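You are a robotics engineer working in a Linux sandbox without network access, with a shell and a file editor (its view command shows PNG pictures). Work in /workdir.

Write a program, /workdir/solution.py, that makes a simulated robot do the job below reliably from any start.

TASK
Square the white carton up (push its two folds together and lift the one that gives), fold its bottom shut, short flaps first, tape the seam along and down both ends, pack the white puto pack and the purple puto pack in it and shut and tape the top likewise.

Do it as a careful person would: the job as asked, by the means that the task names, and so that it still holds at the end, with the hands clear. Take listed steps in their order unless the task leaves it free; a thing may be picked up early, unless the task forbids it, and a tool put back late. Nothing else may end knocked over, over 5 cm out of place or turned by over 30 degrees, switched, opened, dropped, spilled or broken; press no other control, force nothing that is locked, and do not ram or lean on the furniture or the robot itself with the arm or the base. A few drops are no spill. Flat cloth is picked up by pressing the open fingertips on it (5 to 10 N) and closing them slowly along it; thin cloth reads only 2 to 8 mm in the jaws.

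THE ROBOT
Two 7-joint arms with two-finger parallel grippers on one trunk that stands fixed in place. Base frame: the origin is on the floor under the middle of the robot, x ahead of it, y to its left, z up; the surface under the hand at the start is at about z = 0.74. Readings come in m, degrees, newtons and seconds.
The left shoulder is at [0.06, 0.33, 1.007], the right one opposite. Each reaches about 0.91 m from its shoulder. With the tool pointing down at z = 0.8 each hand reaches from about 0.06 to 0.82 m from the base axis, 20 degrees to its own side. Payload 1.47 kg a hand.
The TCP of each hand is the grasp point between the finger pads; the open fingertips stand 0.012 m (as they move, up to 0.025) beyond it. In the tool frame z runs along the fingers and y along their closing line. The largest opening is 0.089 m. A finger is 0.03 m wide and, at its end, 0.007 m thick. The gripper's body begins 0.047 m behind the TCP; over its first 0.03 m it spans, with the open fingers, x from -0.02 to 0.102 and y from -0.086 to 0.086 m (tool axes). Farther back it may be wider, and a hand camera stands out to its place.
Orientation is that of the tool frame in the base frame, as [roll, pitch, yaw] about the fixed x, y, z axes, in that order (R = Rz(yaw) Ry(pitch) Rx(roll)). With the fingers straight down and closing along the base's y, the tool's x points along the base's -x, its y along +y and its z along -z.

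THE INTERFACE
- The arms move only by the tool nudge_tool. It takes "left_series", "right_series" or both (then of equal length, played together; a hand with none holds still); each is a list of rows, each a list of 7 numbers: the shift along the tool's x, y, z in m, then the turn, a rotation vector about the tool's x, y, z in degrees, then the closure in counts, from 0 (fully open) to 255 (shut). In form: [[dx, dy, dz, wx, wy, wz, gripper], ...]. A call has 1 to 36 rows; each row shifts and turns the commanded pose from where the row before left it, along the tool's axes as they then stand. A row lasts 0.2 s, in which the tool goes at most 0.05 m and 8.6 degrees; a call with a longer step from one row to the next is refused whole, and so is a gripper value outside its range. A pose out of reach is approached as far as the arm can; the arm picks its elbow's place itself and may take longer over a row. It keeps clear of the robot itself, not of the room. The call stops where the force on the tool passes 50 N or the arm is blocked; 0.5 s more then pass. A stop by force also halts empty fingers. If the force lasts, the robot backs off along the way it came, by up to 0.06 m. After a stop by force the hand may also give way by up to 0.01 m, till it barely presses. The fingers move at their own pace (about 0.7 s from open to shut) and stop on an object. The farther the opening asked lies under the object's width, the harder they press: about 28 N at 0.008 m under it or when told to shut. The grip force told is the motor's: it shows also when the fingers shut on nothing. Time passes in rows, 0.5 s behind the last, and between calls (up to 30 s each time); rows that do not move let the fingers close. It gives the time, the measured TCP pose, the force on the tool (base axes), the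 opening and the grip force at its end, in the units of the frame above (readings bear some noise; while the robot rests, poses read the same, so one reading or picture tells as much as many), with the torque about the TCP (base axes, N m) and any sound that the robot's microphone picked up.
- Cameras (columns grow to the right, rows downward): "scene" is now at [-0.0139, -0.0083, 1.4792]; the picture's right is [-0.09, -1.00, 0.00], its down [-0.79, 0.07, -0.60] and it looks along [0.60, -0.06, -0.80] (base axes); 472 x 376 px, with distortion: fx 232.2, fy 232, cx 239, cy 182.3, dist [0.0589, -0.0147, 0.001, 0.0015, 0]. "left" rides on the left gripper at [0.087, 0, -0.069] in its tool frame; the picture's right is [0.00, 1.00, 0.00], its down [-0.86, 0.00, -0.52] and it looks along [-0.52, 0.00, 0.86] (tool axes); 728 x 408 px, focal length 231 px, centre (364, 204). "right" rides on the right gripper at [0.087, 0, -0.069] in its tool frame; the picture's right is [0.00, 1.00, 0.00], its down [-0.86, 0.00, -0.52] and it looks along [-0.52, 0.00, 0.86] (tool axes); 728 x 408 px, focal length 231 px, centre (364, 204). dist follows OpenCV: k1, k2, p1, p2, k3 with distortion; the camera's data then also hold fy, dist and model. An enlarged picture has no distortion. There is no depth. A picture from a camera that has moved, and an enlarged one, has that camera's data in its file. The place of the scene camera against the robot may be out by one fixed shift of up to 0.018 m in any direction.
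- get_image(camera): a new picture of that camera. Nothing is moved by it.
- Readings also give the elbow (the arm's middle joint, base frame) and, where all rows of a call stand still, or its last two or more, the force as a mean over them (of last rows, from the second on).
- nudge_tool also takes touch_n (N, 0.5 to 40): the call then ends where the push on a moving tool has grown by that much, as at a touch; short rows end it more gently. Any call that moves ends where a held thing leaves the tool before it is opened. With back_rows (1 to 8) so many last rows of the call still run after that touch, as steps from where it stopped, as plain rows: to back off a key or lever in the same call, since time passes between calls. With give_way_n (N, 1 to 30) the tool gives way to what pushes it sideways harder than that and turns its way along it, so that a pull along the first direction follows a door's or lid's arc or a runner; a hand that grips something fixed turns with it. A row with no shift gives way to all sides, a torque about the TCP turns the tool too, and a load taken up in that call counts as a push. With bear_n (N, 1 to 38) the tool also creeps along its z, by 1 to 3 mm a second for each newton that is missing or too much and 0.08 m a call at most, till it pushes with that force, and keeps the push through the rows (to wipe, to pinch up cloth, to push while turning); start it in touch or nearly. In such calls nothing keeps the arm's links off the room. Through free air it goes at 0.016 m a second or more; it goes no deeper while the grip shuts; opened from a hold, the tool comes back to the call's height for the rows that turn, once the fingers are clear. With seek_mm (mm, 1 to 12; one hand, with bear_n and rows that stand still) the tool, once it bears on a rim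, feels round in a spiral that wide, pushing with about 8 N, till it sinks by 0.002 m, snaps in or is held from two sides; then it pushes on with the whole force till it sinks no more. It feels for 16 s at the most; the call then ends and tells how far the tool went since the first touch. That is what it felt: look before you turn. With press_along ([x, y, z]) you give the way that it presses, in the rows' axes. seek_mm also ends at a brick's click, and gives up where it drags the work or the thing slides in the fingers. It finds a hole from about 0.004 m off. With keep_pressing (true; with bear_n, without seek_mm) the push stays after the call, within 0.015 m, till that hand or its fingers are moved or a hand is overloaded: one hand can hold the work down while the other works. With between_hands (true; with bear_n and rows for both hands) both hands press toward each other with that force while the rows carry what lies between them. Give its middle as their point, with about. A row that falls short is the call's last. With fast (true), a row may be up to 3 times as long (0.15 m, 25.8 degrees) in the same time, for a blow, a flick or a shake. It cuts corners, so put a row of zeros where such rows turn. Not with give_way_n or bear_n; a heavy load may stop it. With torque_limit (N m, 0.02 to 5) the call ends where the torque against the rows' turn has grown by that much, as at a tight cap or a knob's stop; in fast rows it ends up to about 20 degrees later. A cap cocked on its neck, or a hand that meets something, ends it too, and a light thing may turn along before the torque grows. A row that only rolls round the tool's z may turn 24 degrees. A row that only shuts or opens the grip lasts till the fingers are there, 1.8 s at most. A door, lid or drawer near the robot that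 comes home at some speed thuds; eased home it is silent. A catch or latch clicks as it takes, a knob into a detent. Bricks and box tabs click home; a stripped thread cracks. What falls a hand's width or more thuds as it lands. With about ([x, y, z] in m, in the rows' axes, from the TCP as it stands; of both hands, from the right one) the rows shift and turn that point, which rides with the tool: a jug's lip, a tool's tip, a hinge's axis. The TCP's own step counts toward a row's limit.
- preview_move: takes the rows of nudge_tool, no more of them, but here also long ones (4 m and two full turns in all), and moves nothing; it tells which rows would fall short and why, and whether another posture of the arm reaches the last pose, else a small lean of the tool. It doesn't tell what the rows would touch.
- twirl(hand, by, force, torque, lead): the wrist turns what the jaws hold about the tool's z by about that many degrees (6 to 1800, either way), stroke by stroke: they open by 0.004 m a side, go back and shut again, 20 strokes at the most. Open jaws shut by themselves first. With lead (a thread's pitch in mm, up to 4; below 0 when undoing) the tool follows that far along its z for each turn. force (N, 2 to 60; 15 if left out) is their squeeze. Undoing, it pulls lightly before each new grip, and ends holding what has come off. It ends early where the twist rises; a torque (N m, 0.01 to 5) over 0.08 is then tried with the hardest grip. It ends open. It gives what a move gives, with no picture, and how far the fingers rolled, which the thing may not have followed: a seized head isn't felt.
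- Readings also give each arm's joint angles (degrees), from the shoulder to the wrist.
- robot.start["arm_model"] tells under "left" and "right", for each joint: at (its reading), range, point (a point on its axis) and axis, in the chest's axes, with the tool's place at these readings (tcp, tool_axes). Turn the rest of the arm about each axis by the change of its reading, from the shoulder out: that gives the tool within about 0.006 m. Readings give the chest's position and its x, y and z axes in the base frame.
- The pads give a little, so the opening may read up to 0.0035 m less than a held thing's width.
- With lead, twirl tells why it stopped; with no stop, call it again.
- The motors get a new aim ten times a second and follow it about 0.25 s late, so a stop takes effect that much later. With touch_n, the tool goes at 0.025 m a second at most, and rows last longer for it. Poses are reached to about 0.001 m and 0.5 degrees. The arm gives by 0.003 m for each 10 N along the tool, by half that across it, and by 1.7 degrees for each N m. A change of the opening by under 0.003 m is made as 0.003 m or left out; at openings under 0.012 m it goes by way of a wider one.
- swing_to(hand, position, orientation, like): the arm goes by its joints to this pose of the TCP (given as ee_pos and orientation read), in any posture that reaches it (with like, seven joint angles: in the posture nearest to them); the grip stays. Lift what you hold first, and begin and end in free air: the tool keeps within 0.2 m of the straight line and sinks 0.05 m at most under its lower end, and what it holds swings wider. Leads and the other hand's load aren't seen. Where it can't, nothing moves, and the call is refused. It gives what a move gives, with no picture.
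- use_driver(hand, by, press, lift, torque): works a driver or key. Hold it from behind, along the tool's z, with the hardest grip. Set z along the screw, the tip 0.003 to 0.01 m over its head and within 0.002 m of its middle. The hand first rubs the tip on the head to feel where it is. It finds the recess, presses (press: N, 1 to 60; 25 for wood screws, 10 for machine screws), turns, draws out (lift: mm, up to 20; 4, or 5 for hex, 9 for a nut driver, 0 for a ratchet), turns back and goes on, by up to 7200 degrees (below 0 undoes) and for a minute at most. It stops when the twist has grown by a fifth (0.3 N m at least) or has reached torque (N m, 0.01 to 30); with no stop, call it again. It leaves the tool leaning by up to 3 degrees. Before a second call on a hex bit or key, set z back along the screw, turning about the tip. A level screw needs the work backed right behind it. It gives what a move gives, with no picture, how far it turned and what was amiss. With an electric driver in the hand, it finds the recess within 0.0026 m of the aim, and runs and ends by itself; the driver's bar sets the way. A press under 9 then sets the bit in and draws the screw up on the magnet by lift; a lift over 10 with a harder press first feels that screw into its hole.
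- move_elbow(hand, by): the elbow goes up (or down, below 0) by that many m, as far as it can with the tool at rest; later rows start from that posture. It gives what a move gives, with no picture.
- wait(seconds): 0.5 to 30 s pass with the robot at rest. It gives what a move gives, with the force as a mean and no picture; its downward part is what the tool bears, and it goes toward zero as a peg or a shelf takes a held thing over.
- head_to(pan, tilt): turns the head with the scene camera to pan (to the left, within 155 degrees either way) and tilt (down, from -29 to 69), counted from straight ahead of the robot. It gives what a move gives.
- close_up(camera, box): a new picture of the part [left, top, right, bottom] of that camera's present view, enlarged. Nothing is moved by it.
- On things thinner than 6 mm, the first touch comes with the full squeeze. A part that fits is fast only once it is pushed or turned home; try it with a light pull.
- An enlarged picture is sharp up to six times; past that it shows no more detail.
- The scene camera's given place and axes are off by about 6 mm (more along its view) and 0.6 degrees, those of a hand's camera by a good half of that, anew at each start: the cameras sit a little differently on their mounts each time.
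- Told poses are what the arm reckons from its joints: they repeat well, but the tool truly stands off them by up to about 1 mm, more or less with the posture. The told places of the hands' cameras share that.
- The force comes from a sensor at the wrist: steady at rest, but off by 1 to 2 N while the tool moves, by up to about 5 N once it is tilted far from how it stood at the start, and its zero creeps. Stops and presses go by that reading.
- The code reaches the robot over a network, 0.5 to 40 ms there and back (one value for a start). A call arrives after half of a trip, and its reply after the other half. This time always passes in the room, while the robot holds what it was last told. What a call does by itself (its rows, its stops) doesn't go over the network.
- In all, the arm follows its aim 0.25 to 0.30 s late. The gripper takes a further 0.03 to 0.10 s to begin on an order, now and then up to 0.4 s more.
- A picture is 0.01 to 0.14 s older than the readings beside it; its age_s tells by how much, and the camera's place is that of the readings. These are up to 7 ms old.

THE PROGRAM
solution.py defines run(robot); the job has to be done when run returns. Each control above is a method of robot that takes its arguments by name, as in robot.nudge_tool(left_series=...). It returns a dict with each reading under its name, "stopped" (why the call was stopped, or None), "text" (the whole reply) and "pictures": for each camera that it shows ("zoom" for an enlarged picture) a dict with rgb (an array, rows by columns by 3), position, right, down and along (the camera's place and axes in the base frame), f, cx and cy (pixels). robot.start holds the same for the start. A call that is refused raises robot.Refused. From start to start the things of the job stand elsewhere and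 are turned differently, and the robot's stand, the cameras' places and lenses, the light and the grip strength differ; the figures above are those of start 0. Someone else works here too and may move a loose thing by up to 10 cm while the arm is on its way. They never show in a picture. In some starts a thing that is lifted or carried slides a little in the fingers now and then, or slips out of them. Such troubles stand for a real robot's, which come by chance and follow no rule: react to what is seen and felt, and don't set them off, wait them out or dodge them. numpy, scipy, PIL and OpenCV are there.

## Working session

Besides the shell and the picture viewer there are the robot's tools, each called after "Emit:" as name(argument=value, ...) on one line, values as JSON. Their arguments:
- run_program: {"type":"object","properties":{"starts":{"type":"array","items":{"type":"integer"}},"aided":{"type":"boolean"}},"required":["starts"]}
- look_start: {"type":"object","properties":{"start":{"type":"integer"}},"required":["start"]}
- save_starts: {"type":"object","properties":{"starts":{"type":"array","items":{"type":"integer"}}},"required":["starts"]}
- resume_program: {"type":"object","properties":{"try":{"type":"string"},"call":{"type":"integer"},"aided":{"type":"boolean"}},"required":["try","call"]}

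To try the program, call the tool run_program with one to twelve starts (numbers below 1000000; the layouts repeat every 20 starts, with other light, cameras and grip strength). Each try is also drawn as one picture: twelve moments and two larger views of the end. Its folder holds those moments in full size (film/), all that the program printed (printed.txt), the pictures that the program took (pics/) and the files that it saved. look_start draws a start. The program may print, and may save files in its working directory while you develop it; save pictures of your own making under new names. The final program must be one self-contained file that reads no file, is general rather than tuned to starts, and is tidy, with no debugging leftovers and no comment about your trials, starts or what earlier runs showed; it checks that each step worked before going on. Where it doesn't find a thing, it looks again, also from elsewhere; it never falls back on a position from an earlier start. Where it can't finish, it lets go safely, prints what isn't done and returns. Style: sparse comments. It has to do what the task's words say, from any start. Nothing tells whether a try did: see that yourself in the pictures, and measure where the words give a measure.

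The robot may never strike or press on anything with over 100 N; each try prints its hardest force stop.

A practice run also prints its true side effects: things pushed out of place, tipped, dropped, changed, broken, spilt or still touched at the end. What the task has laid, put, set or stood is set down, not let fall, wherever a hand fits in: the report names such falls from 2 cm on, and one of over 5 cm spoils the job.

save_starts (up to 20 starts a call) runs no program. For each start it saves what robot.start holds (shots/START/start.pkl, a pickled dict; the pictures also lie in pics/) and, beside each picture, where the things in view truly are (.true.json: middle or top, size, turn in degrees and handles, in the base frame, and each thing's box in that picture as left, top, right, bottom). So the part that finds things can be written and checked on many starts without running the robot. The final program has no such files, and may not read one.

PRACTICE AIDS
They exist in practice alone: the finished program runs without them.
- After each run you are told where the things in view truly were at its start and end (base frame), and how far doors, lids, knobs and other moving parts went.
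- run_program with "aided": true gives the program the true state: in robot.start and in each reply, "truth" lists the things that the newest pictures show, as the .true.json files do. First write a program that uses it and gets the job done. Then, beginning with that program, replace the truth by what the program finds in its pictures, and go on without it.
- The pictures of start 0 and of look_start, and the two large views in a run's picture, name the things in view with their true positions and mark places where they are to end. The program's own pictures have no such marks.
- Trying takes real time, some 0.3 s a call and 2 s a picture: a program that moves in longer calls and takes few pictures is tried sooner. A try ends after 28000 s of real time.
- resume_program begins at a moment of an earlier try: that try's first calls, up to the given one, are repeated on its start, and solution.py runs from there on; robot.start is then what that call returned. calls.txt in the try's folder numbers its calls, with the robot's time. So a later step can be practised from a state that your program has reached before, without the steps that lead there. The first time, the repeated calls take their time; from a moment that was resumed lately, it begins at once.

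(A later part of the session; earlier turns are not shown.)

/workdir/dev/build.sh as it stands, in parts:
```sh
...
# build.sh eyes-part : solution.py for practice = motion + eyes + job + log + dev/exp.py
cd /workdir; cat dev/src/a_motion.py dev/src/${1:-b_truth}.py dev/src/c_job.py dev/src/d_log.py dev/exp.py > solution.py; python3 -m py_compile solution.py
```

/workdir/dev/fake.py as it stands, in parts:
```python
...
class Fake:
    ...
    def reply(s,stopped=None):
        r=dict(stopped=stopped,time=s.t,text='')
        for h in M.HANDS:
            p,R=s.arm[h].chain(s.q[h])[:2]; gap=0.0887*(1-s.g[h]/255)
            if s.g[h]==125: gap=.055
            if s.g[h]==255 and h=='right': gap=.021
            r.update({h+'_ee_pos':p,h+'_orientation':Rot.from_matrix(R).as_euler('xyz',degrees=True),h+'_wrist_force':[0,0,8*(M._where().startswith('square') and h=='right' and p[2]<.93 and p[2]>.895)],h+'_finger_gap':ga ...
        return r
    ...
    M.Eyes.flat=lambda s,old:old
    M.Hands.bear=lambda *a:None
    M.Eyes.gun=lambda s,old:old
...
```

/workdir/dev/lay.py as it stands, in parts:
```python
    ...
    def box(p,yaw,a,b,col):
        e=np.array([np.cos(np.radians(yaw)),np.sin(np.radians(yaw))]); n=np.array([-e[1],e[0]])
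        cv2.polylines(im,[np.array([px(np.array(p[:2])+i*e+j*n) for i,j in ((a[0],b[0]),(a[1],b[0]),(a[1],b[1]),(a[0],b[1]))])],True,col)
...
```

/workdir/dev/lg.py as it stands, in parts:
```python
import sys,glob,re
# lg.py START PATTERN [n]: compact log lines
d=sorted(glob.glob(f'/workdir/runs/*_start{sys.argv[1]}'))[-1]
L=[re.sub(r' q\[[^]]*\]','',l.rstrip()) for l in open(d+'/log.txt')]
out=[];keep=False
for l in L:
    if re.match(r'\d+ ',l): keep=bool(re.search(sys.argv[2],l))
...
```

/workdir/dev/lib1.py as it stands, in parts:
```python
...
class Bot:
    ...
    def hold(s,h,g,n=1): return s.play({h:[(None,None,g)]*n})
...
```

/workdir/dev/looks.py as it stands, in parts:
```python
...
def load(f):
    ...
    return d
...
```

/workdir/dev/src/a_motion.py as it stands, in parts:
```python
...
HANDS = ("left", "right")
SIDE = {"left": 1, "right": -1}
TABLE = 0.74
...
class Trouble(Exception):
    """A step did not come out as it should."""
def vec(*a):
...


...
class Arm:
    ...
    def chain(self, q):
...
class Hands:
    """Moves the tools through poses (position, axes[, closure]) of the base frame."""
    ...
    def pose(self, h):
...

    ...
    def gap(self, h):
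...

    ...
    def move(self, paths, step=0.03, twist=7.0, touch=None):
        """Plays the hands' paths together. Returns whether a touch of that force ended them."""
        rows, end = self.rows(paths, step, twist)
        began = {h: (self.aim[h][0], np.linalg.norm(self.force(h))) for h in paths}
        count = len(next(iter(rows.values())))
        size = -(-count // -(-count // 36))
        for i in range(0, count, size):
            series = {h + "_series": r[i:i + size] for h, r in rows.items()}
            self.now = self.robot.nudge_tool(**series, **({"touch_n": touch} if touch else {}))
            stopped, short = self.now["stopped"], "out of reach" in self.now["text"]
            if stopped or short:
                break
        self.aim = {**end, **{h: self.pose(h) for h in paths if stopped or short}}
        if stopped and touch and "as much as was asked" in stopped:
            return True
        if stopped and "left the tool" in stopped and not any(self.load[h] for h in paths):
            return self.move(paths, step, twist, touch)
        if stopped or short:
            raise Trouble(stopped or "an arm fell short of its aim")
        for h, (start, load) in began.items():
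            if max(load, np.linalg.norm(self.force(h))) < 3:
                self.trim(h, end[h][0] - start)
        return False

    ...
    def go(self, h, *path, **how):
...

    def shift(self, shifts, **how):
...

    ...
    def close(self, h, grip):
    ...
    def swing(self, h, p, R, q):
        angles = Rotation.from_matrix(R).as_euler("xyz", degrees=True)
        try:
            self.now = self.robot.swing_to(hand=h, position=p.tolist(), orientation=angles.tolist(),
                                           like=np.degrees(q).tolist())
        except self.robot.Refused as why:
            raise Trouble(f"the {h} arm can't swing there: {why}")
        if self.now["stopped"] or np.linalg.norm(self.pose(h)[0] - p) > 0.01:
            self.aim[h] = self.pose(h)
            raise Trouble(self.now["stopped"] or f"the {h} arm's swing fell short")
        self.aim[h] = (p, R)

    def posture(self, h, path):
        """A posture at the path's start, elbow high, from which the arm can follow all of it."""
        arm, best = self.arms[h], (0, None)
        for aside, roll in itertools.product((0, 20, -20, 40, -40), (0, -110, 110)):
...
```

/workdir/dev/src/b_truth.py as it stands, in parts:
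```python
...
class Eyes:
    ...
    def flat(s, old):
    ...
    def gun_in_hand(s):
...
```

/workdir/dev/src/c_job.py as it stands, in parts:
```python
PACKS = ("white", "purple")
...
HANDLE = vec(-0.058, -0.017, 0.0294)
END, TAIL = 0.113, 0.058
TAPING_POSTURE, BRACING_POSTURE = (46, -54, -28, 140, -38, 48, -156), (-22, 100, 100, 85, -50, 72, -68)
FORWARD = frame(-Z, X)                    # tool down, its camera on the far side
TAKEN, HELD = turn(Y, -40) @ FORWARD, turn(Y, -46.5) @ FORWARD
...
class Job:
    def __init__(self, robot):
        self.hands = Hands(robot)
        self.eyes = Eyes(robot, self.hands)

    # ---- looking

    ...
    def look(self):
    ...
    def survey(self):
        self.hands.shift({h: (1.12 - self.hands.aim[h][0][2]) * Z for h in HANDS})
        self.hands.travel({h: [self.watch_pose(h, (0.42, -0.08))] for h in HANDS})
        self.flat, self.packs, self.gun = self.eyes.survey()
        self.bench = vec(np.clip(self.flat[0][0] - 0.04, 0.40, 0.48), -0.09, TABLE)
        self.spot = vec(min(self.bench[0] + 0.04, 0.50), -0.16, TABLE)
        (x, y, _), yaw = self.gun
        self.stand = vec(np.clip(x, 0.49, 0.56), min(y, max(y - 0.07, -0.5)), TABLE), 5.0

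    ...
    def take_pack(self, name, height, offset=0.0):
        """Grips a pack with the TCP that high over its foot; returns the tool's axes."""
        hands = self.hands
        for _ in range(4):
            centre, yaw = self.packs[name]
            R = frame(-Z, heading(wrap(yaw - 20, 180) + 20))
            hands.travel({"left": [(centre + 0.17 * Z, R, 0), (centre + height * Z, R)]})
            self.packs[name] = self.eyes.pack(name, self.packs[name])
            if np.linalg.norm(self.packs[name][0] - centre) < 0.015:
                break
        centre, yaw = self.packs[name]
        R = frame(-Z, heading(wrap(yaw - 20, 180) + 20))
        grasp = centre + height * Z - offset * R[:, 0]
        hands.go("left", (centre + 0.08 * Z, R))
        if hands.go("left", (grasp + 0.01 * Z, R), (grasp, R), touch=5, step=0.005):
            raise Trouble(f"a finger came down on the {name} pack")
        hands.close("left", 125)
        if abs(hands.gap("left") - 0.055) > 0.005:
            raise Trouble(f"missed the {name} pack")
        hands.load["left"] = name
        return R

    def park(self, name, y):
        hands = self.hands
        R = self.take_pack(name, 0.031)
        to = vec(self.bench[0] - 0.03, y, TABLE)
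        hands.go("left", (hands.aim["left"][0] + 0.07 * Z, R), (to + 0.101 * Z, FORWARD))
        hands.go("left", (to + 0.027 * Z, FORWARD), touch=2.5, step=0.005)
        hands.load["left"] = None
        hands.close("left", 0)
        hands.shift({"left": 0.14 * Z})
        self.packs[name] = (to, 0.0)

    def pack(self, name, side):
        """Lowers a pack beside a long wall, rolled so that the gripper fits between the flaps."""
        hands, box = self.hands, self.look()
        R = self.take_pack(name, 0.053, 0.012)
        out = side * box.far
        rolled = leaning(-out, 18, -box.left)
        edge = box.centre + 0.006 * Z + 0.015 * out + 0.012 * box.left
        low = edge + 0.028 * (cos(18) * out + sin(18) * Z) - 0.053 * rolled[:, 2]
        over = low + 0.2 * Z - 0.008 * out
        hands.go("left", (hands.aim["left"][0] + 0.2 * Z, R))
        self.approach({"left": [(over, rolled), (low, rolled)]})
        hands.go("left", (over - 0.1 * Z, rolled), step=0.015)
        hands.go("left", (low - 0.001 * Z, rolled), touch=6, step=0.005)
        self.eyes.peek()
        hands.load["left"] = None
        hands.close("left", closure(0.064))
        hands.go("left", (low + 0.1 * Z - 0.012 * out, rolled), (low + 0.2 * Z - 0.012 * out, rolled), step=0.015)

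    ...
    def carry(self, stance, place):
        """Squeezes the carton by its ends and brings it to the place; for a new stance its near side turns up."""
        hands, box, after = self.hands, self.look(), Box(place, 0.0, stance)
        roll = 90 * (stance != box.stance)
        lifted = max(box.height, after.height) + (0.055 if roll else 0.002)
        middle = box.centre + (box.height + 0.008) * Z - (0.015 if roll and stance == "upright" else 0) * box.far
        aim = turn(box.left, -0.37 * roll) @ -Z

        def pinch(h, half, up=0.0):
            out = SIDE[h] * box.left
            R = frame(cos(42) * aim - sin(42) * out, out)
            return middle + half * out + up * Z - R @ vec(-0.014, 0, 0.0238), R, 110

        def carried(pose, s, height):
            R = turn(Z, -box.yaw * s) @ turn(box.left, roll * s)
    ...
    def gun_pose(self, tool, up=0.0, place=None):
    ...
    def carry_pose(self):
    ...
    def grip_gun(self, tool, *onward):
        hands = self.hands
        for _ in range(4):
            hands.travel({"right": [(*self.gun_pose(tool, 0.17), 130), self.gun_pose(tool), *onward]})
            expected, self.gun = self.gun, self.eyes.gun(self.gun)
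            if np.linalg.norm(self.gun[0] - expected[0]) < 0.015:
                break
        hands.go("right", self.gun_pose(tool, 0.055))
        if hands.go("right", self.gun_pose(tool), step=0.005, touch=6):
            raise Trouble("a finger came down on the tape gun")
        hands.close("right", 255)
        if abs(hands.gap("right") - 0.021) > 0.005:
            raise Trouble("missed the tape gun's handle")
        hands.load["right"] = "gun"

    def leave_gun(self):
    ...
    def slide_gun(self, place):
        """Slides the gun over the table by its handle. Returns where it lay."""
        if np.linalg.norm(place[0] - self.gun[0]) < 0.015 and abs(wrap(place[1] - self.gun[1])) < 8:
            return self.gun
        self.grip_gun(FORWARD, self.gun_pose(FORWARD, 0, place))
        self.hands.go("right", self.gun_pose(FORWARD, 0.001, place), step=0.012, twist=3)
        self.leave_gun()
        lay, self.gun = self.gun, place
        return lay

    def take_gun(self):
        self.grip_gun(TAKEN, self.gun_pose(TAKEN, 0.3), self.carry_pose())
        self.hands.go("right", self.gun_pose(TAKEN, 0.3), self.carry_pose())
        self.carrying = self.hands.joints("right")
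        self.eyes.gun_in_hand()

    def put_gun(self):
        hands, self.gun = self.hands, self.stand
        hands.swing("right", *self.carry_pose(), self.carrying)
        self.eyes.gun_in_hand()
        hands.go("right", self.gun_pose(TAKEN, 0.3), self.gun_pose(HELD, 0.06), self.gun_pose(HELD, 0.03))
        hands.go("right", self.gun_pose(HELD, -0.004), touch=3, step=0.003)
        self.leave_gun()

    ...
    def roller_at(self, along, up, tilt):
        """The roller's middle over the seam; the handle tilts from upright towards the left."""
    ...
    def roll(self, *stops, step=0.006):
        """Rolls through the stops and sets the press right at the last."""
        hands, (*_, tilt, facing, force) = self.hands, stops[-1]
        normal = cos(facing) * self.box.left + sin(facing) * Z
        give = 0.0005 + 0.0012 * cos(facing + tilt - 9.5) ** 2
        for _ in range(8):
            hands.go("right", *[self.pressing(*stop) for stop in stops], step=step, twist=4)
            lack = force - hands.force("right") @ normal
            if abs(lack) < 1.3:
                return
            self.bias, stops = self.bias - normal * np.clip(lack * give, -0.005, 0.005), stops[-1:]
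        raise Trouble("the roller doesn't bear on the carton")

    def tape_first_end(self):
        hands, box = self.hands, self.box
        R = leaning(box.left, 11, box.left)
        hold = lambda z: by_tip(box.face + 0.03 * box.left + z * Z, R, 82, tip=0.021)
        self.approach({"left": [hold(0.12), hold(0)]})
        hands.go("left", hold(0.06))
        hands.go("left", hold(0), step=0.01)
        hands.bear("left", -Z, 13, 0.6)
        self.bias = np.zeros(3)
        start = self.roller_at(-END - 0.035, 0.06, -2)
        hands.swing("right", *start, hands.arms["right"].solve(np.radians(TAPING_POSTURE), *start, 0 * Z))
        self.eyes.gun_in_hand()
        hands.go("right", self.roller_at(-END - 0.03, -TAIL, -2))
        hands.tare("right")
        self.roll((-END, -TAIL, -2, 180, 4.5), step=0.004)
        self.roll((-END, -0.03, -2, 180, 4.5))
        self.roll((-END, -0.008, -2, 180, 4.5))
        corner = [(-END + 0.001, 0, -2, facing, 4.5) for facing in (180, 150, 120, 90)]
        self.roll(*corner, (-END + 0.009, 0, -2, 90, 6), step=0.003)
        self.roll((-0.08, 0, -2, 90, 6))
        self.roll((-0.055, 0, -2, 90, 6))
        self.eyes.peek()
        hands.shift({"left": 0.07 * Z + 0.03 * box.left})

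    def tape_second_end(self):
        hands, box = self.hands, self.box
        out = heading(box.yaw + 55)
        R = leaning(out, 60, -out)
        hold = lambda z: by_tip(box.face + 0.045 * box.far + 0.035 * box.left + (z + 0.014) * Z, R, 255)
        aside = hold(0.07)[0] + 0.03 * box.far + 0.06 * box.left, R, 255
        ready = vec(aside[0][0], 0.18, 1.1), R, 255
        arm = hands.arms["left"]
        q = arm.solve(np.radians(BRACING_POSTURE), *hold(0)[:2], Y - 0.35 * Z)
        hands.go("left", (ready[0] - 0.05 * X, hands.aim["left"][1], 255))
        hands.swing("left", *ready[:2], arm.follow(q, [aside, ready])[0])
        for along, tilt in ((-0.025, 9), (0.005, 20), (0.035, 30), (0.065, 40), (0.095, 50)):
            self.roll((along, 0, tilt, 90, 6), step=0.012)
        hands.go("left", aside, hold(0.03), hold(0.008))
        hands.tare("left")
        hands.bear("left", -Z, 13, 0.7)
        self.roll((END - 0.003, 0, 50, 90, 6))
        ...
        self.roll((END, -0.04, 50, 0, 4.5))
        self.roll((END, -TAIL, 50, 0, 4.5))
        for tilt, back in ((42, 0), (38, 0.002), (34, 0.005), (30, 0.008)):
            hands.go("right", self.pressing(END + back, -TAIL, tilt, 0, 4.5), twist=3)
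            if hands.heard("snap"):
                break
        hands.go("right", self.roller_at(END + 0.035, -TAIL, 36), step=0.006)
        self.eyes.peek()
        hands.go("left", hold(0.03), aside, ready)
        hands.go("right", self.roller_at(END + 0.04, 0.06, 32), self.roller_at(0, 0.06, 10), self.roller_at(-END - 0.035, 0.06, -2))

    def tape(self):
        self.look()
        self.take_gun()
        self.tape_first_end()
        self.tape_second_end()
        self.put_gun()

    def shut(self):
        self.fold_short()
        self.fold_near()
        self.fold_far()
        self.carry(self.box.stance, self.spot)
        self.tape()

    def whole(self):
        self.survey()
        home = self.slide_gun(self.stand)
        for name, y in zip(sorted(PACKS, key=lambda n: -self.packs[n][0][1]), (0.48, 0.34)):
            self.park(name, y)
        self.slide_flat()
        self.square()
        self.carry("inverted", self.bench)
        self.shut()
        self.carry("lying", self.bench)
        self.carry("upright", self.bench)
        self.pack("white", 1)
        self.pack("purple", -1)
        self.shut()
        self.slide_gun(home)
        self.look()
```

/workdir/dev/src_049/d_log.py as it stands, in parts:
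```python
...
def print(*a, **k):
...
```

```bash
cd /workdir && grep -h "left the tool" runs/057_*/log.txt | cut -c1-170; grep -h -E "heard" runs/057_*/log.txt | grep -v -E "roll:|tape_" | cut -c1-170; python3 dev/lg.py 20 'carry|pack|park|square' 200 130 | sed -n '1,200p' | cut -c1-140 | grep -v "take_pack" | head -90
```

```text
275 take_gun:653 r[0.483 -0.507 0.958] F[0.2 0.1 -0.4] !! heard: thud row 7 (right hand): the held thing left the tool 
<run_path>.Trouble: stopped in row 7 (right hand): the held thing left the tool; the commanded pose is now the measured one
275 take_gun:653 r[0.483 -0.507 0.958] F[0.2 0.1 -0.4] !! heard: thud row 7 (right hand): the held thing left the tool 
43 park:417 l[.399 .48 .841] F[.5 -.2 -1.2]
47 park:418 l[.399 .481 .771] F[-.4 -.4 .2] row 15: touch
48 park:420 l[.399 .481 .771] F[.2 -.1 .2]
50 park:421 l[.398 .48 .911] F[.1 -.1 .1]
61 park:417 l[.4 .34 .84] F[-.2 0 -1.6]
65 park:418 l[.398 .34 .771] F[0 .2 1.6] row 15: touch
66 park:420 l[.398 .34 .771] F[-.2 -.1 -.2]
68 park:421 l[.398 .34 .911] F[-.2 .1 -.7]
90 square:482 l[.429 .081 .885] F[.5 0 .4] r[.44 -.333 .883] F[0 .3 -.6] <flat [ .435 -.126  .74 ] -88.45184230102204 wanted [ .435 -.126  .
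91 square:486 l[.429 .081 .773] F[-.1 .1 -.3] r[.44 -.333 .771] F[.1 -.2 .1]
93 square:488 l[.428 .081 .764] F[-.1 .1 0 ] row 6: touch
95 square:488 r[.44 -.333 .765] F[-.1 -.1 .4] row 5: touch
96 square:489 l[.429 .069 .764] F[-.2 .1 -.2] r[.44 -.333 .77 ] F[0 -.2 .4]
98 square:490 r[.439 -.318 .77 ] F[0 -1 .7] row 10: touch
101 square:498 r[.44 -.311 .785] F[ .2 -11 1 ] e[1 -5 1]
108 square:501 r[.437 -.163 .916] F[.1 -1.5 4.6] e[1 0 4] l[.428 .083 .763] F[-.9 2.2 -1.4]
108 square:509 r[.437 -.163 .915] F[-.5 -1 6.4] e[1 0 5]
109 square:509 r[.437 -.163 .915] F[-1.1 -1 8.1] e[1 0 5]
111 square:510 l[.427 .123 .783] F[-.3 .2 -.1]
113 square:511 l[.423 .263 .943] F[-.4 .2 -.2]
116 square:512 r[.434 -.096 .892] F[0 -.2 2.2]
123 square:513 r[.432 -.058 .86 ] F[-.3 -.4 .9] row 31: touch
137 square:516 r[.436 -.195 .915] F[-.3 0 .3]
138 square:517 r[.437 -.225 .995] F[.6 .1 .5]
149 carry:543 l[.425 .133 .833] F[.4 .2 -.4] r[.434 -.18 .832] F[.4 .4 0 ]
151 carry:544 l[.426 .116 .833] F[.1 .8 -.4] r[.435 -.163 .832] F[0 -.3 0 ] row 8: touch
152 carry:546 l[.426 .116 .833] F[.8 5.3 .2] e[-0 3 -0] r[.434 -.163 .832] F[0 -5 .2] e[-0 -3 0]
157 carry:549 l[.445 .05 .877] F[.5 6 -1.5] e[1 3 -0] r[.443 -.229 .877] F[-.6 -6.2 -.6] e[-0 -3 0]
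159 carry:551 l[.445 .051 .869] F[.3 .9 -1.4] r[.444 -.229 .869] F[-.4 -.8 .2] row 6: touch
160 carry:552 l[.445 .062 .87 ] F[.5 -.4 -1.5] r[.443 -.241 .87 ] F[-.4 .2 -.1]
162 carry:553 l[.446 .102 1.01 ] F[.6 -.3 -1 ] r[.443 -.281 1.01 ] F[-.4 .3 .1]
256 carry:543 l[.432 .066 .882] F[.3 .1 .2] r[.432 -.246 .881] F[.4 .1 .2]
258 carry:544 l[.432 .05 .881] F[.2 1 .9] r[.432 -.229 .881] F[-.1 -.5 .3] row 8: touch
259 carry:546 l[.432 .05 .881] F[.2 5.4 1.1] e[0 3 -0] r[.432 -.229 .881] F[.2 -5.7 -.1] e[0 -3 0]
263 carry:549 l[.469 -.021 .881] F[0 5.3 -.1] e[-0 3 -2] r[.47 -.299 .883] F[.1 -5.1 -.4] e[0 -4 -0]
264 carry:551 l[.47 -.02 .881] F[-.2 1 .7] r[.47 -.3 .881] F[0 -1 0] row 1: touch
266 carry:552 l[.469 -.008 .881] F[-.1 -.1 .1] r[.47 -.311 .882] F[.2 .1 -.1]
267 carry:553 l[.469 .032 1.021] F[-.1 0 .1] r[.47 -.351 1.021] F[0 .2 -.5]
393 carry:543 l[.465 -.004 .88 ] F[-.1 -.1 .1] r[.462 -.317 .88 ] F[0 -.3 .1]
395 carry:544 l[.465 -.021 .88 ] F[-.2 .7 -.1] r[.464 -.3 .88 ] F[0 -.9 -.3] row 9: touch
396 carry:546 l[.466 -.021 .88 ] F[-1 5.2 1.2] e[1 3 -0] r[.464 -.299 .881] F[.4 -5.3 -.7] e[0 -3 1]
401 carry:549 l[.446 .049 .83 ] F[.3 5.9 -1.2] e[2 3 -0] r[.445 -.229 .832] F[-.3 -6.7 -.6] e[1 -4 -0]
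403 carry:551 l[.446 .05 .824] F[.3 .3 -1.5] r[.445 -.229 .825] F[-.6 -1.6 -.4] row 6: touch
404 carry:552 l[.445 .062 .824] F[0 -.9 -1 ] r[.444 -.241 .825] F[-.2 -.2 -.3]
405 carry:553 l[.445 .102 .963] F[.2 -1.2 -1.4] r[.444 -.282 .965] F[-.3 -.3 -.4]
415 carry:543 l[.411 .067 .833] F[0 .2 .3] r[.411 -.246 .833] F[.3 -.5 0 ]
417 carry:544 l[.411 .05 .833] F[-.2 .6 .2] r[.412 -.229 .832] F[-.2 -.6 0 ] row 8: touch
418 carry:546 l[.412 .05 .833] F[-.4 5.6 1.5] e[1 3 -0] r[.412 -.229 .832] F[.2 -6.1 -.3] e[0 -3 0]
422 carry:549 l[.445 .05 .819] F[.1 5 -1.1] e[1 3 0] r[.445 -.229 .819] F[-.2 -5.7 -.7] e[1 -3 0]
424 carry:551 l[.445 .05 .81 ] F[.1 .2 -1.2] r[.445 -.229 .811] F[-.1 -1 .3] row 6: touch
426 carry:552 l[.445 .062 .811] F[.2 -.8 -1 ] r[.444 -.241 .811] F[-.4 0 .1]
427 carry:553 l[.446 .102 .95 ] F[.2 -.8 -1.2] r[.444 -.281 .95 ] F[-.2 .1 -.1]
439 pack:433 l[.385 .34 .993] F[-.2 0 -2 ]
445 pack:435 l[.447 -.077 .905] F[-.1 0 .1]
449 pack:436 l[.455 -.076 .805] F[-.2 .4 2.9]
450 pack:439 l[.455 -.077 .804] F[-.5 .2 .8]
454 pack:440 l[.444 -.076 1.004] F[.1 -.2 1.3]
468 pack:433 l[.386 .481 .993] F[0 .3 -1.4]
474 pack:435 l[.414 -.077 .906] F[0 .1 0 ]
478 pack:436 l[.406 -.077 .817] F[.5 0 -.5] row 20: touch
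479 pack:439 l[.406 -.077 .818] F[.7 -.2 1.3]
482 pack:440 l[.418 -.075 1.005] F[-.1 .2 1.4]
580 carry:543 l[.427 .069 .806] F[-.2 .2 .3] r[.428 -.244 .807] F[-.2 -.6 0 ]
582 carry:544 l[.429 .052 .807] F[-.2 .9 .4] r[.428 -.227 .807] F[-.4 -1.4 -.3] row 9: touch
583 carry:546 l[.429 .052 .807] F[-.3 6.1 1.2] e[0 3 0] r[.428 -.227 .807] F[-.7 -6.2 -.5] e[0 -3 0]
587 carry:549 l[.471 -.02 .807] F[-.5 5.5 -1.2] e[1 4 -1] r[.469 -.299 .809] F[-.3 -5.6 -2.2] e[-0 -3 -1]
588 carry:551 l[.471 -.02 .807] F[-.4 1 .1] r[.469 -.299 .808] F[-.4 -1.7 -.8] row 1: touch
589 carry:552 l[.471 -.008 .808] F[-.2 .1 .5] r[.469 -.312 .808] F[-.2 -.6 .2]
591 carry:553 l[.47 .032 .947] F[-.1 -.1 -.1] r[.469 -.351 .948] F[-.3 -.5 -.1]
```

```bash
cd /workdir && python3 dev/looks.py 057_start20 2 728 31l 33l 34lr && python3 - <<'E'
import sys; sys.path.insert(0,'dev')
from looks import *
for n in (31,34):
    L=load(f'runs/057_start20/look{n:03d}.pkl')
    for k in ('white puto pack','purple puto pack','white carton'): print(n,{a:b for a,b in L['truth'][k].items() if a!='box'},k in L['fresh'])
E
```

```text
31 {'name': 'white puto pack', 'centre': [0.469, -0.089, 0.769], 'size': [0.196, 0.056, 0.045], 'yaw': -89.0, 'tilt': 0, 'foot_top_z': [0.746, 0.791]} True
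31 {'name': 'purple puto pack', 'centre': [0.399, 0.481, 0.762], 'size': [0.196, 0.056, 0.045], 'yaw': 0.0, 'tilt': 0, 'foot_top_z': [0.74, 0.785]} True
31 {'name': 'white carton', 'centre': [0.508, -0.089, 0.791], 'size': [0.22, 0.1, 0.003], 'yaw': -90.0, 'tilt': 90, 'foot_top_z': [0.742, 0.841]} True
34 {'name': 'white puto pack', 'centre': [0.469, -0.087, 0.769], 'size': [0.196, 0.056, 0.045], 'yaw': -88.0, 'tilt': 0, 'foot_top_z': [0.746, 0.791]} True
34 {'name': 'purple puto pack', 'centre': [0.395, -0.088, 0.769], 'size': [0.196, 0.056, 0.045], 'yaw': -90.0, 'tilt': 0, 'foot_top_z': [0.746, 0.791]} True
34 {'name': 'white carton', 'centre': [0.505, -0.087, 0.791], 'size': [0.22, 0.1, 0.003], 'yaw': -90.0, 'tilt': 90, 'foot_top_z': [0.742, 0.841]} True
```

View /workdir/dev/m.png

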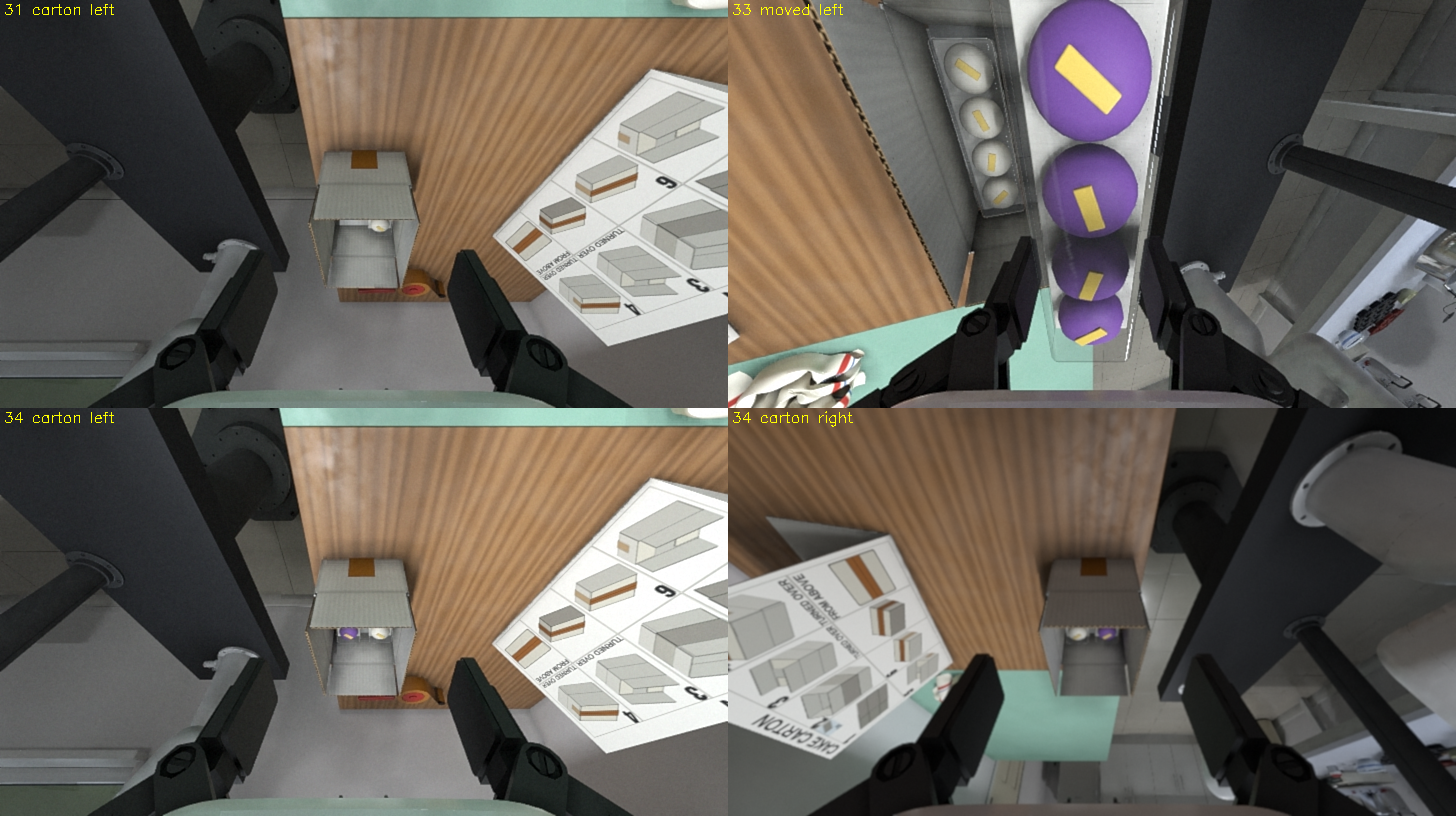

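```bash
cd /workdir
python3 - <<'E'
s=open('dev/src/a_motion.py').read()
s=s.replace('''        if stopped and "left the tool" in stopped and not any(self.load[h] for h in paths):
            return self.move(paths, step, twist, touch)
''','''        if stopped and "left the tool" in stopped:
            if not any(self.load[h] for h in paths):
                return self.move(paths, step, twist, touch)
            self.load.update(dict.fromkeys(paths))
''')
s=s.replace('''            raise Trouble(self.now["stopped"] or f"the {h} arm's swing fell short")
        self.aim[h] = (p, R)
''','''            raise Trouble(self.now["stopped"] or f"the {h} arm's swing fell short")
        self.aim[h] = (p, R)
        rise = self.arms[h].chain(q)[2][3, 2] - self.now[h + "_elbow"][2]
        if abs(rise) > 0.025:
            self.now = self.robot.move_elbow(hand=h, by=rise)
''')
open('dev/src/a_motion.py','w').write(s)

s=open('dev/src/c_job.py').read()
s=s.replace('''        self.bench = vec(np.clip(self.flat[0][0] - 0.04, 0.40, 0.48), -0.09, TABLE)
        self.spot = vec(min(self.bench[0] + 0.04, 0.50), -0.16, TABLE)
''','''        self.spot = vec(np.clip(self.flat[0][0] - 0.02, 0.41, 0.50), -0.16, TABLE)
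        self.bench = vec(min(self.spot[0], 0.48), -0.09, TABLE)
''')
s=s.replace("0.015 * out + 0.012 * box.left","0.0165 * out + 0.012 * box.left")
s=s.replace(", 4.5)",", WALL)").replace(", 90, 6)",", 90, TOP)").replace("END, TAIL = 0.113, 0.058","END, TAIL = 0.113, 0.058\nWALL, TOP = 6.0, 7.0                      # the roller's press in N")
s=s.replace("abs(lack) < 1.3","abs(lack) < 1.2")
s=s.replace("0.03 * box.far + 0.06 * box.left, R, 255","0.02 * box.far + 0.06 * box.left, R, 255").replace("Y - 0.35 * Z","Y - 0.2 * Z")

a=s.index("    def park(self, name, y):"); b=s.index("    def pack(self, name, side):")
s=s[:a]+'''    def set_pack(self, to):
        hands, name = self.hands, self.hands.load["left"]
        p, R = hands.aim["left"]
        high = max(p[2], TABLE + self.held_at + 0.07)
        hands.go("left", (vec(*p[:2], high), R), (vec(*to[:2], high), FORWARD), (to + (self.held_at + 0.02) * Z, FORWARD))
        hands.go("left", (to + (self.held_at - 0.004) * Z, FORWARD), touch=2.5, step=0.005)
        hands.load["left"] = None
        hands.close("left", 0)
        hands.shift({"left": 0.14 * Z})
        self.packs[name] = (to, 0.0)

    def park(self, name, y):
        self.take_pack(name, 0.031)
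        self.set_pack(vec(self.bench[0] - 0.03, y, TABLE))

'''+s[b:]
s=s.replace('''        hands.load["left"] = name
''','''        hands.load["left"], self.held_at = name, height
''')
s=s.replace('''        hands.go("left", (over - 0.1 * Z, rolled), step=0.015)
        hands.go("left", (low - 0.001 * Z, rolled), touch=6, step=0.005)
''','''        hands.go("left", (low - 0.001 * Z, rolled), touch=6, step=0.005)
        if hands.pose("left")[0][2] > low[2] + 0.017:
            hands.go("left", (over, rolled), step=0.015)
            raise Trouble(f"the {name} pack caught on its way in")
''')
s=s.replace('''        lay, self.gun = self.gun, place
        return lay
''','''        self.gun = place
''').replace('''"""Slides the gun over the table by its handle. Returns where it lay."""''','''"""Slides the gun over the table by its handle."""''').replace('''            return self.gun
        self.grip_gun(FORWARD, self.gun_pose(FORWARD, 0, place))
''','''            return
        self.grip_gun(FORWARD, self.gun_pose(FORWARD, 0, place))
''').replace('''        hands.load["right"] = "gun"
''','''        hands.load["right"], self.home = "gun", self.home or self.gun
''').replace('''        self.eyes = Eyes(robot, self.hands)
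''','''        self.eyes = Eyes(robot, self.hands)
        self.home = self.carrying = None
''')
s=s.replace('''        self.hands.go("right", self.gun_pose(TAKEN, 0.3), self.carry_pose())
        self.carrying''','''        self.carrying = None
        self.hands.go("right", self.gun_pose(TAKEN, 0.3), self.carry_pose())
        self.carrying''')
s=s.replace('''        hands, self.gun = self.hands, self.stand
        hands.swing("right", *self.carry_pose(), self.carrying)
        self.eyes.gun_in_hand()
        hands.go("right", self.gun_pose(TAKEN, 0.3), self.gun_pose(HELD, 0.06), self.gun_pose(HELD, 0.03))
''','''        hands, self.gun = self.hands, self.stand
        hands.go("right", self.roller_at(END + 0.04, 0.06, 32), self.roller_at(0, 0.06, 10), self.roller_at(-END - 0.035, 0.06, -2))
        hands.swing("right", *self.carry_pose(), self.carrying)
        self.eyes.gun_in_hand()
        hands.go("right", self.gun_pose(TAKEN, 0.3), self.gun_pose(HELD, 0.06), self.gun_pose(HELD, 0.03))
''')
s=s.replace('''        hands.go("left", hold(0.03), aside, ready)
        hands.go("right", self.roller_at(END + 0.04, 0.06, 32), self.roller_at(0, 0.06, 10), self.roller_at(-END - 0.035, 0.06, -2))
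''','''        hands.go("left", hold(0.03), aside, ready)
        hands.go("right", self.roller_at(END + 0.04, 0.06, 32), self.roller_at(0, 0.06, 10), self.roller_at(-END - 0.035, 0.06, -2))
''')
s=s.replace('''        hands.go("right", self.roller_at(END + 0.04, 0.06, 32), self.roller_at(0, 0.06, 10), self.roller_at(-END - 0.035, 0.06, -2))
        hands.swing("right", *self.carry_pose()''','''        hands.swing("right", *self.carry_pose()''')
a=s.index("    def tape(self):")
s=s[:a]+'''    def tape(self):
        self.carry(self.box.stance, self.spot)
        self.look()
        self.take_gun()
        self.tape_first_end()
        self.tape_second_end()
        self.taped = True
        self.put_gun()

    # ---- the whole job

    def back_off(self):
        """Lifts the hands clear and puts down what they still hold."""
        hands = self.hands
        if abs(hands.gap("right") - 0.021) > 0.005:
            hands.load["right"] = None
        if abs(hands.gap("left") - 0.055) > 0.005:
            hands.load["left"] = None
        for h in HANDS:
            if not hands.load[h]:
                hands.shift({h: -0.03 * hands.aim[h][1][:, 2]}, step=0.01)
                hands.shift({h: max(0, 1.08 - hands.aim[h][0][2]) * Z + 0.03 * SIDE[h] * Y})
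        if hands.load["left"]:
            self.set_pack(self.packs[hands.load["left"]][0])
        if hands.load["right"]:
            self.put_gun()

    def attempt(self, step, *how):
        for left in (3, 2, 1, 0):
            try:
                return step(*how)
            except Trouble as why:
                print(f"{step.__name__}: {why}")
                self.back_off()
                if step == self.tape and self.taped:
                    return
                if not left:
                    raise

    def shut(self):
        self.taped = False
        for step in (self.fold_short, self.fold_near, self.fold_far, self.tape):
            self.attempt(step)

    def whole(self):
        self.attempt(self.survey)
        self.attempt(self.slide_gun, self.stand)
        for name, y in zip(sorted(PACKS, key=lambda n: -self.packs[n][0][1]), (0.48, 0.34)):
            self.attempt(self.park, name, y)
        self.attempt(self.slide_flat)
        self.attempt(self.square)
        self.attempt(self.carry, "inverted", self.bench)
        self.shut()
        self.attempt(self.carry, "lying", self.bench)
        self.attempt(self.carry, "upright", self.bench)
        self.attempt(self.pack, "white", 1)
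        self.attempt(self.pack, "purple", -1)
        self.shut()
        self.attempt(self.slide_gun, self.home)
        self.look()
'''
s=s.replace('''        roll = 90 * (stance != box.stance)
''','''        roll = 90 * (stance != box.stance)
        if not roll and np.linalg.norm(box.centre - place) < 0.012 and abs(box.yaw) < 4:
            return
''')
open('dev/src/c_job.py','w').write(s)
s=open('dev/fake.py').read()
s=s.replace("h+'_grip_force':0}","h+'_grip_force':0,h+'_elbow':s.arm[h].chain(s.q[h])[2][3]}").replace("    M.Hands.bear=","    M.Job.attempt=lambda s,f,*a:f(*a)\n    M.Hands.bear=")
open('dev/fake.py','w').write(s)
E
dev/build.sh; time (python3 dev/fake.py 11 9 & python3 dev/fake.py 2 14 ; wait)
```

```text
2 605s 21 swings  []
11 632s 24 swings  []
9 622s 20 swings  []
14 636s 22 swings  []
real	0m51.783s
user	1m21.045s
sys	0m0.881s
```

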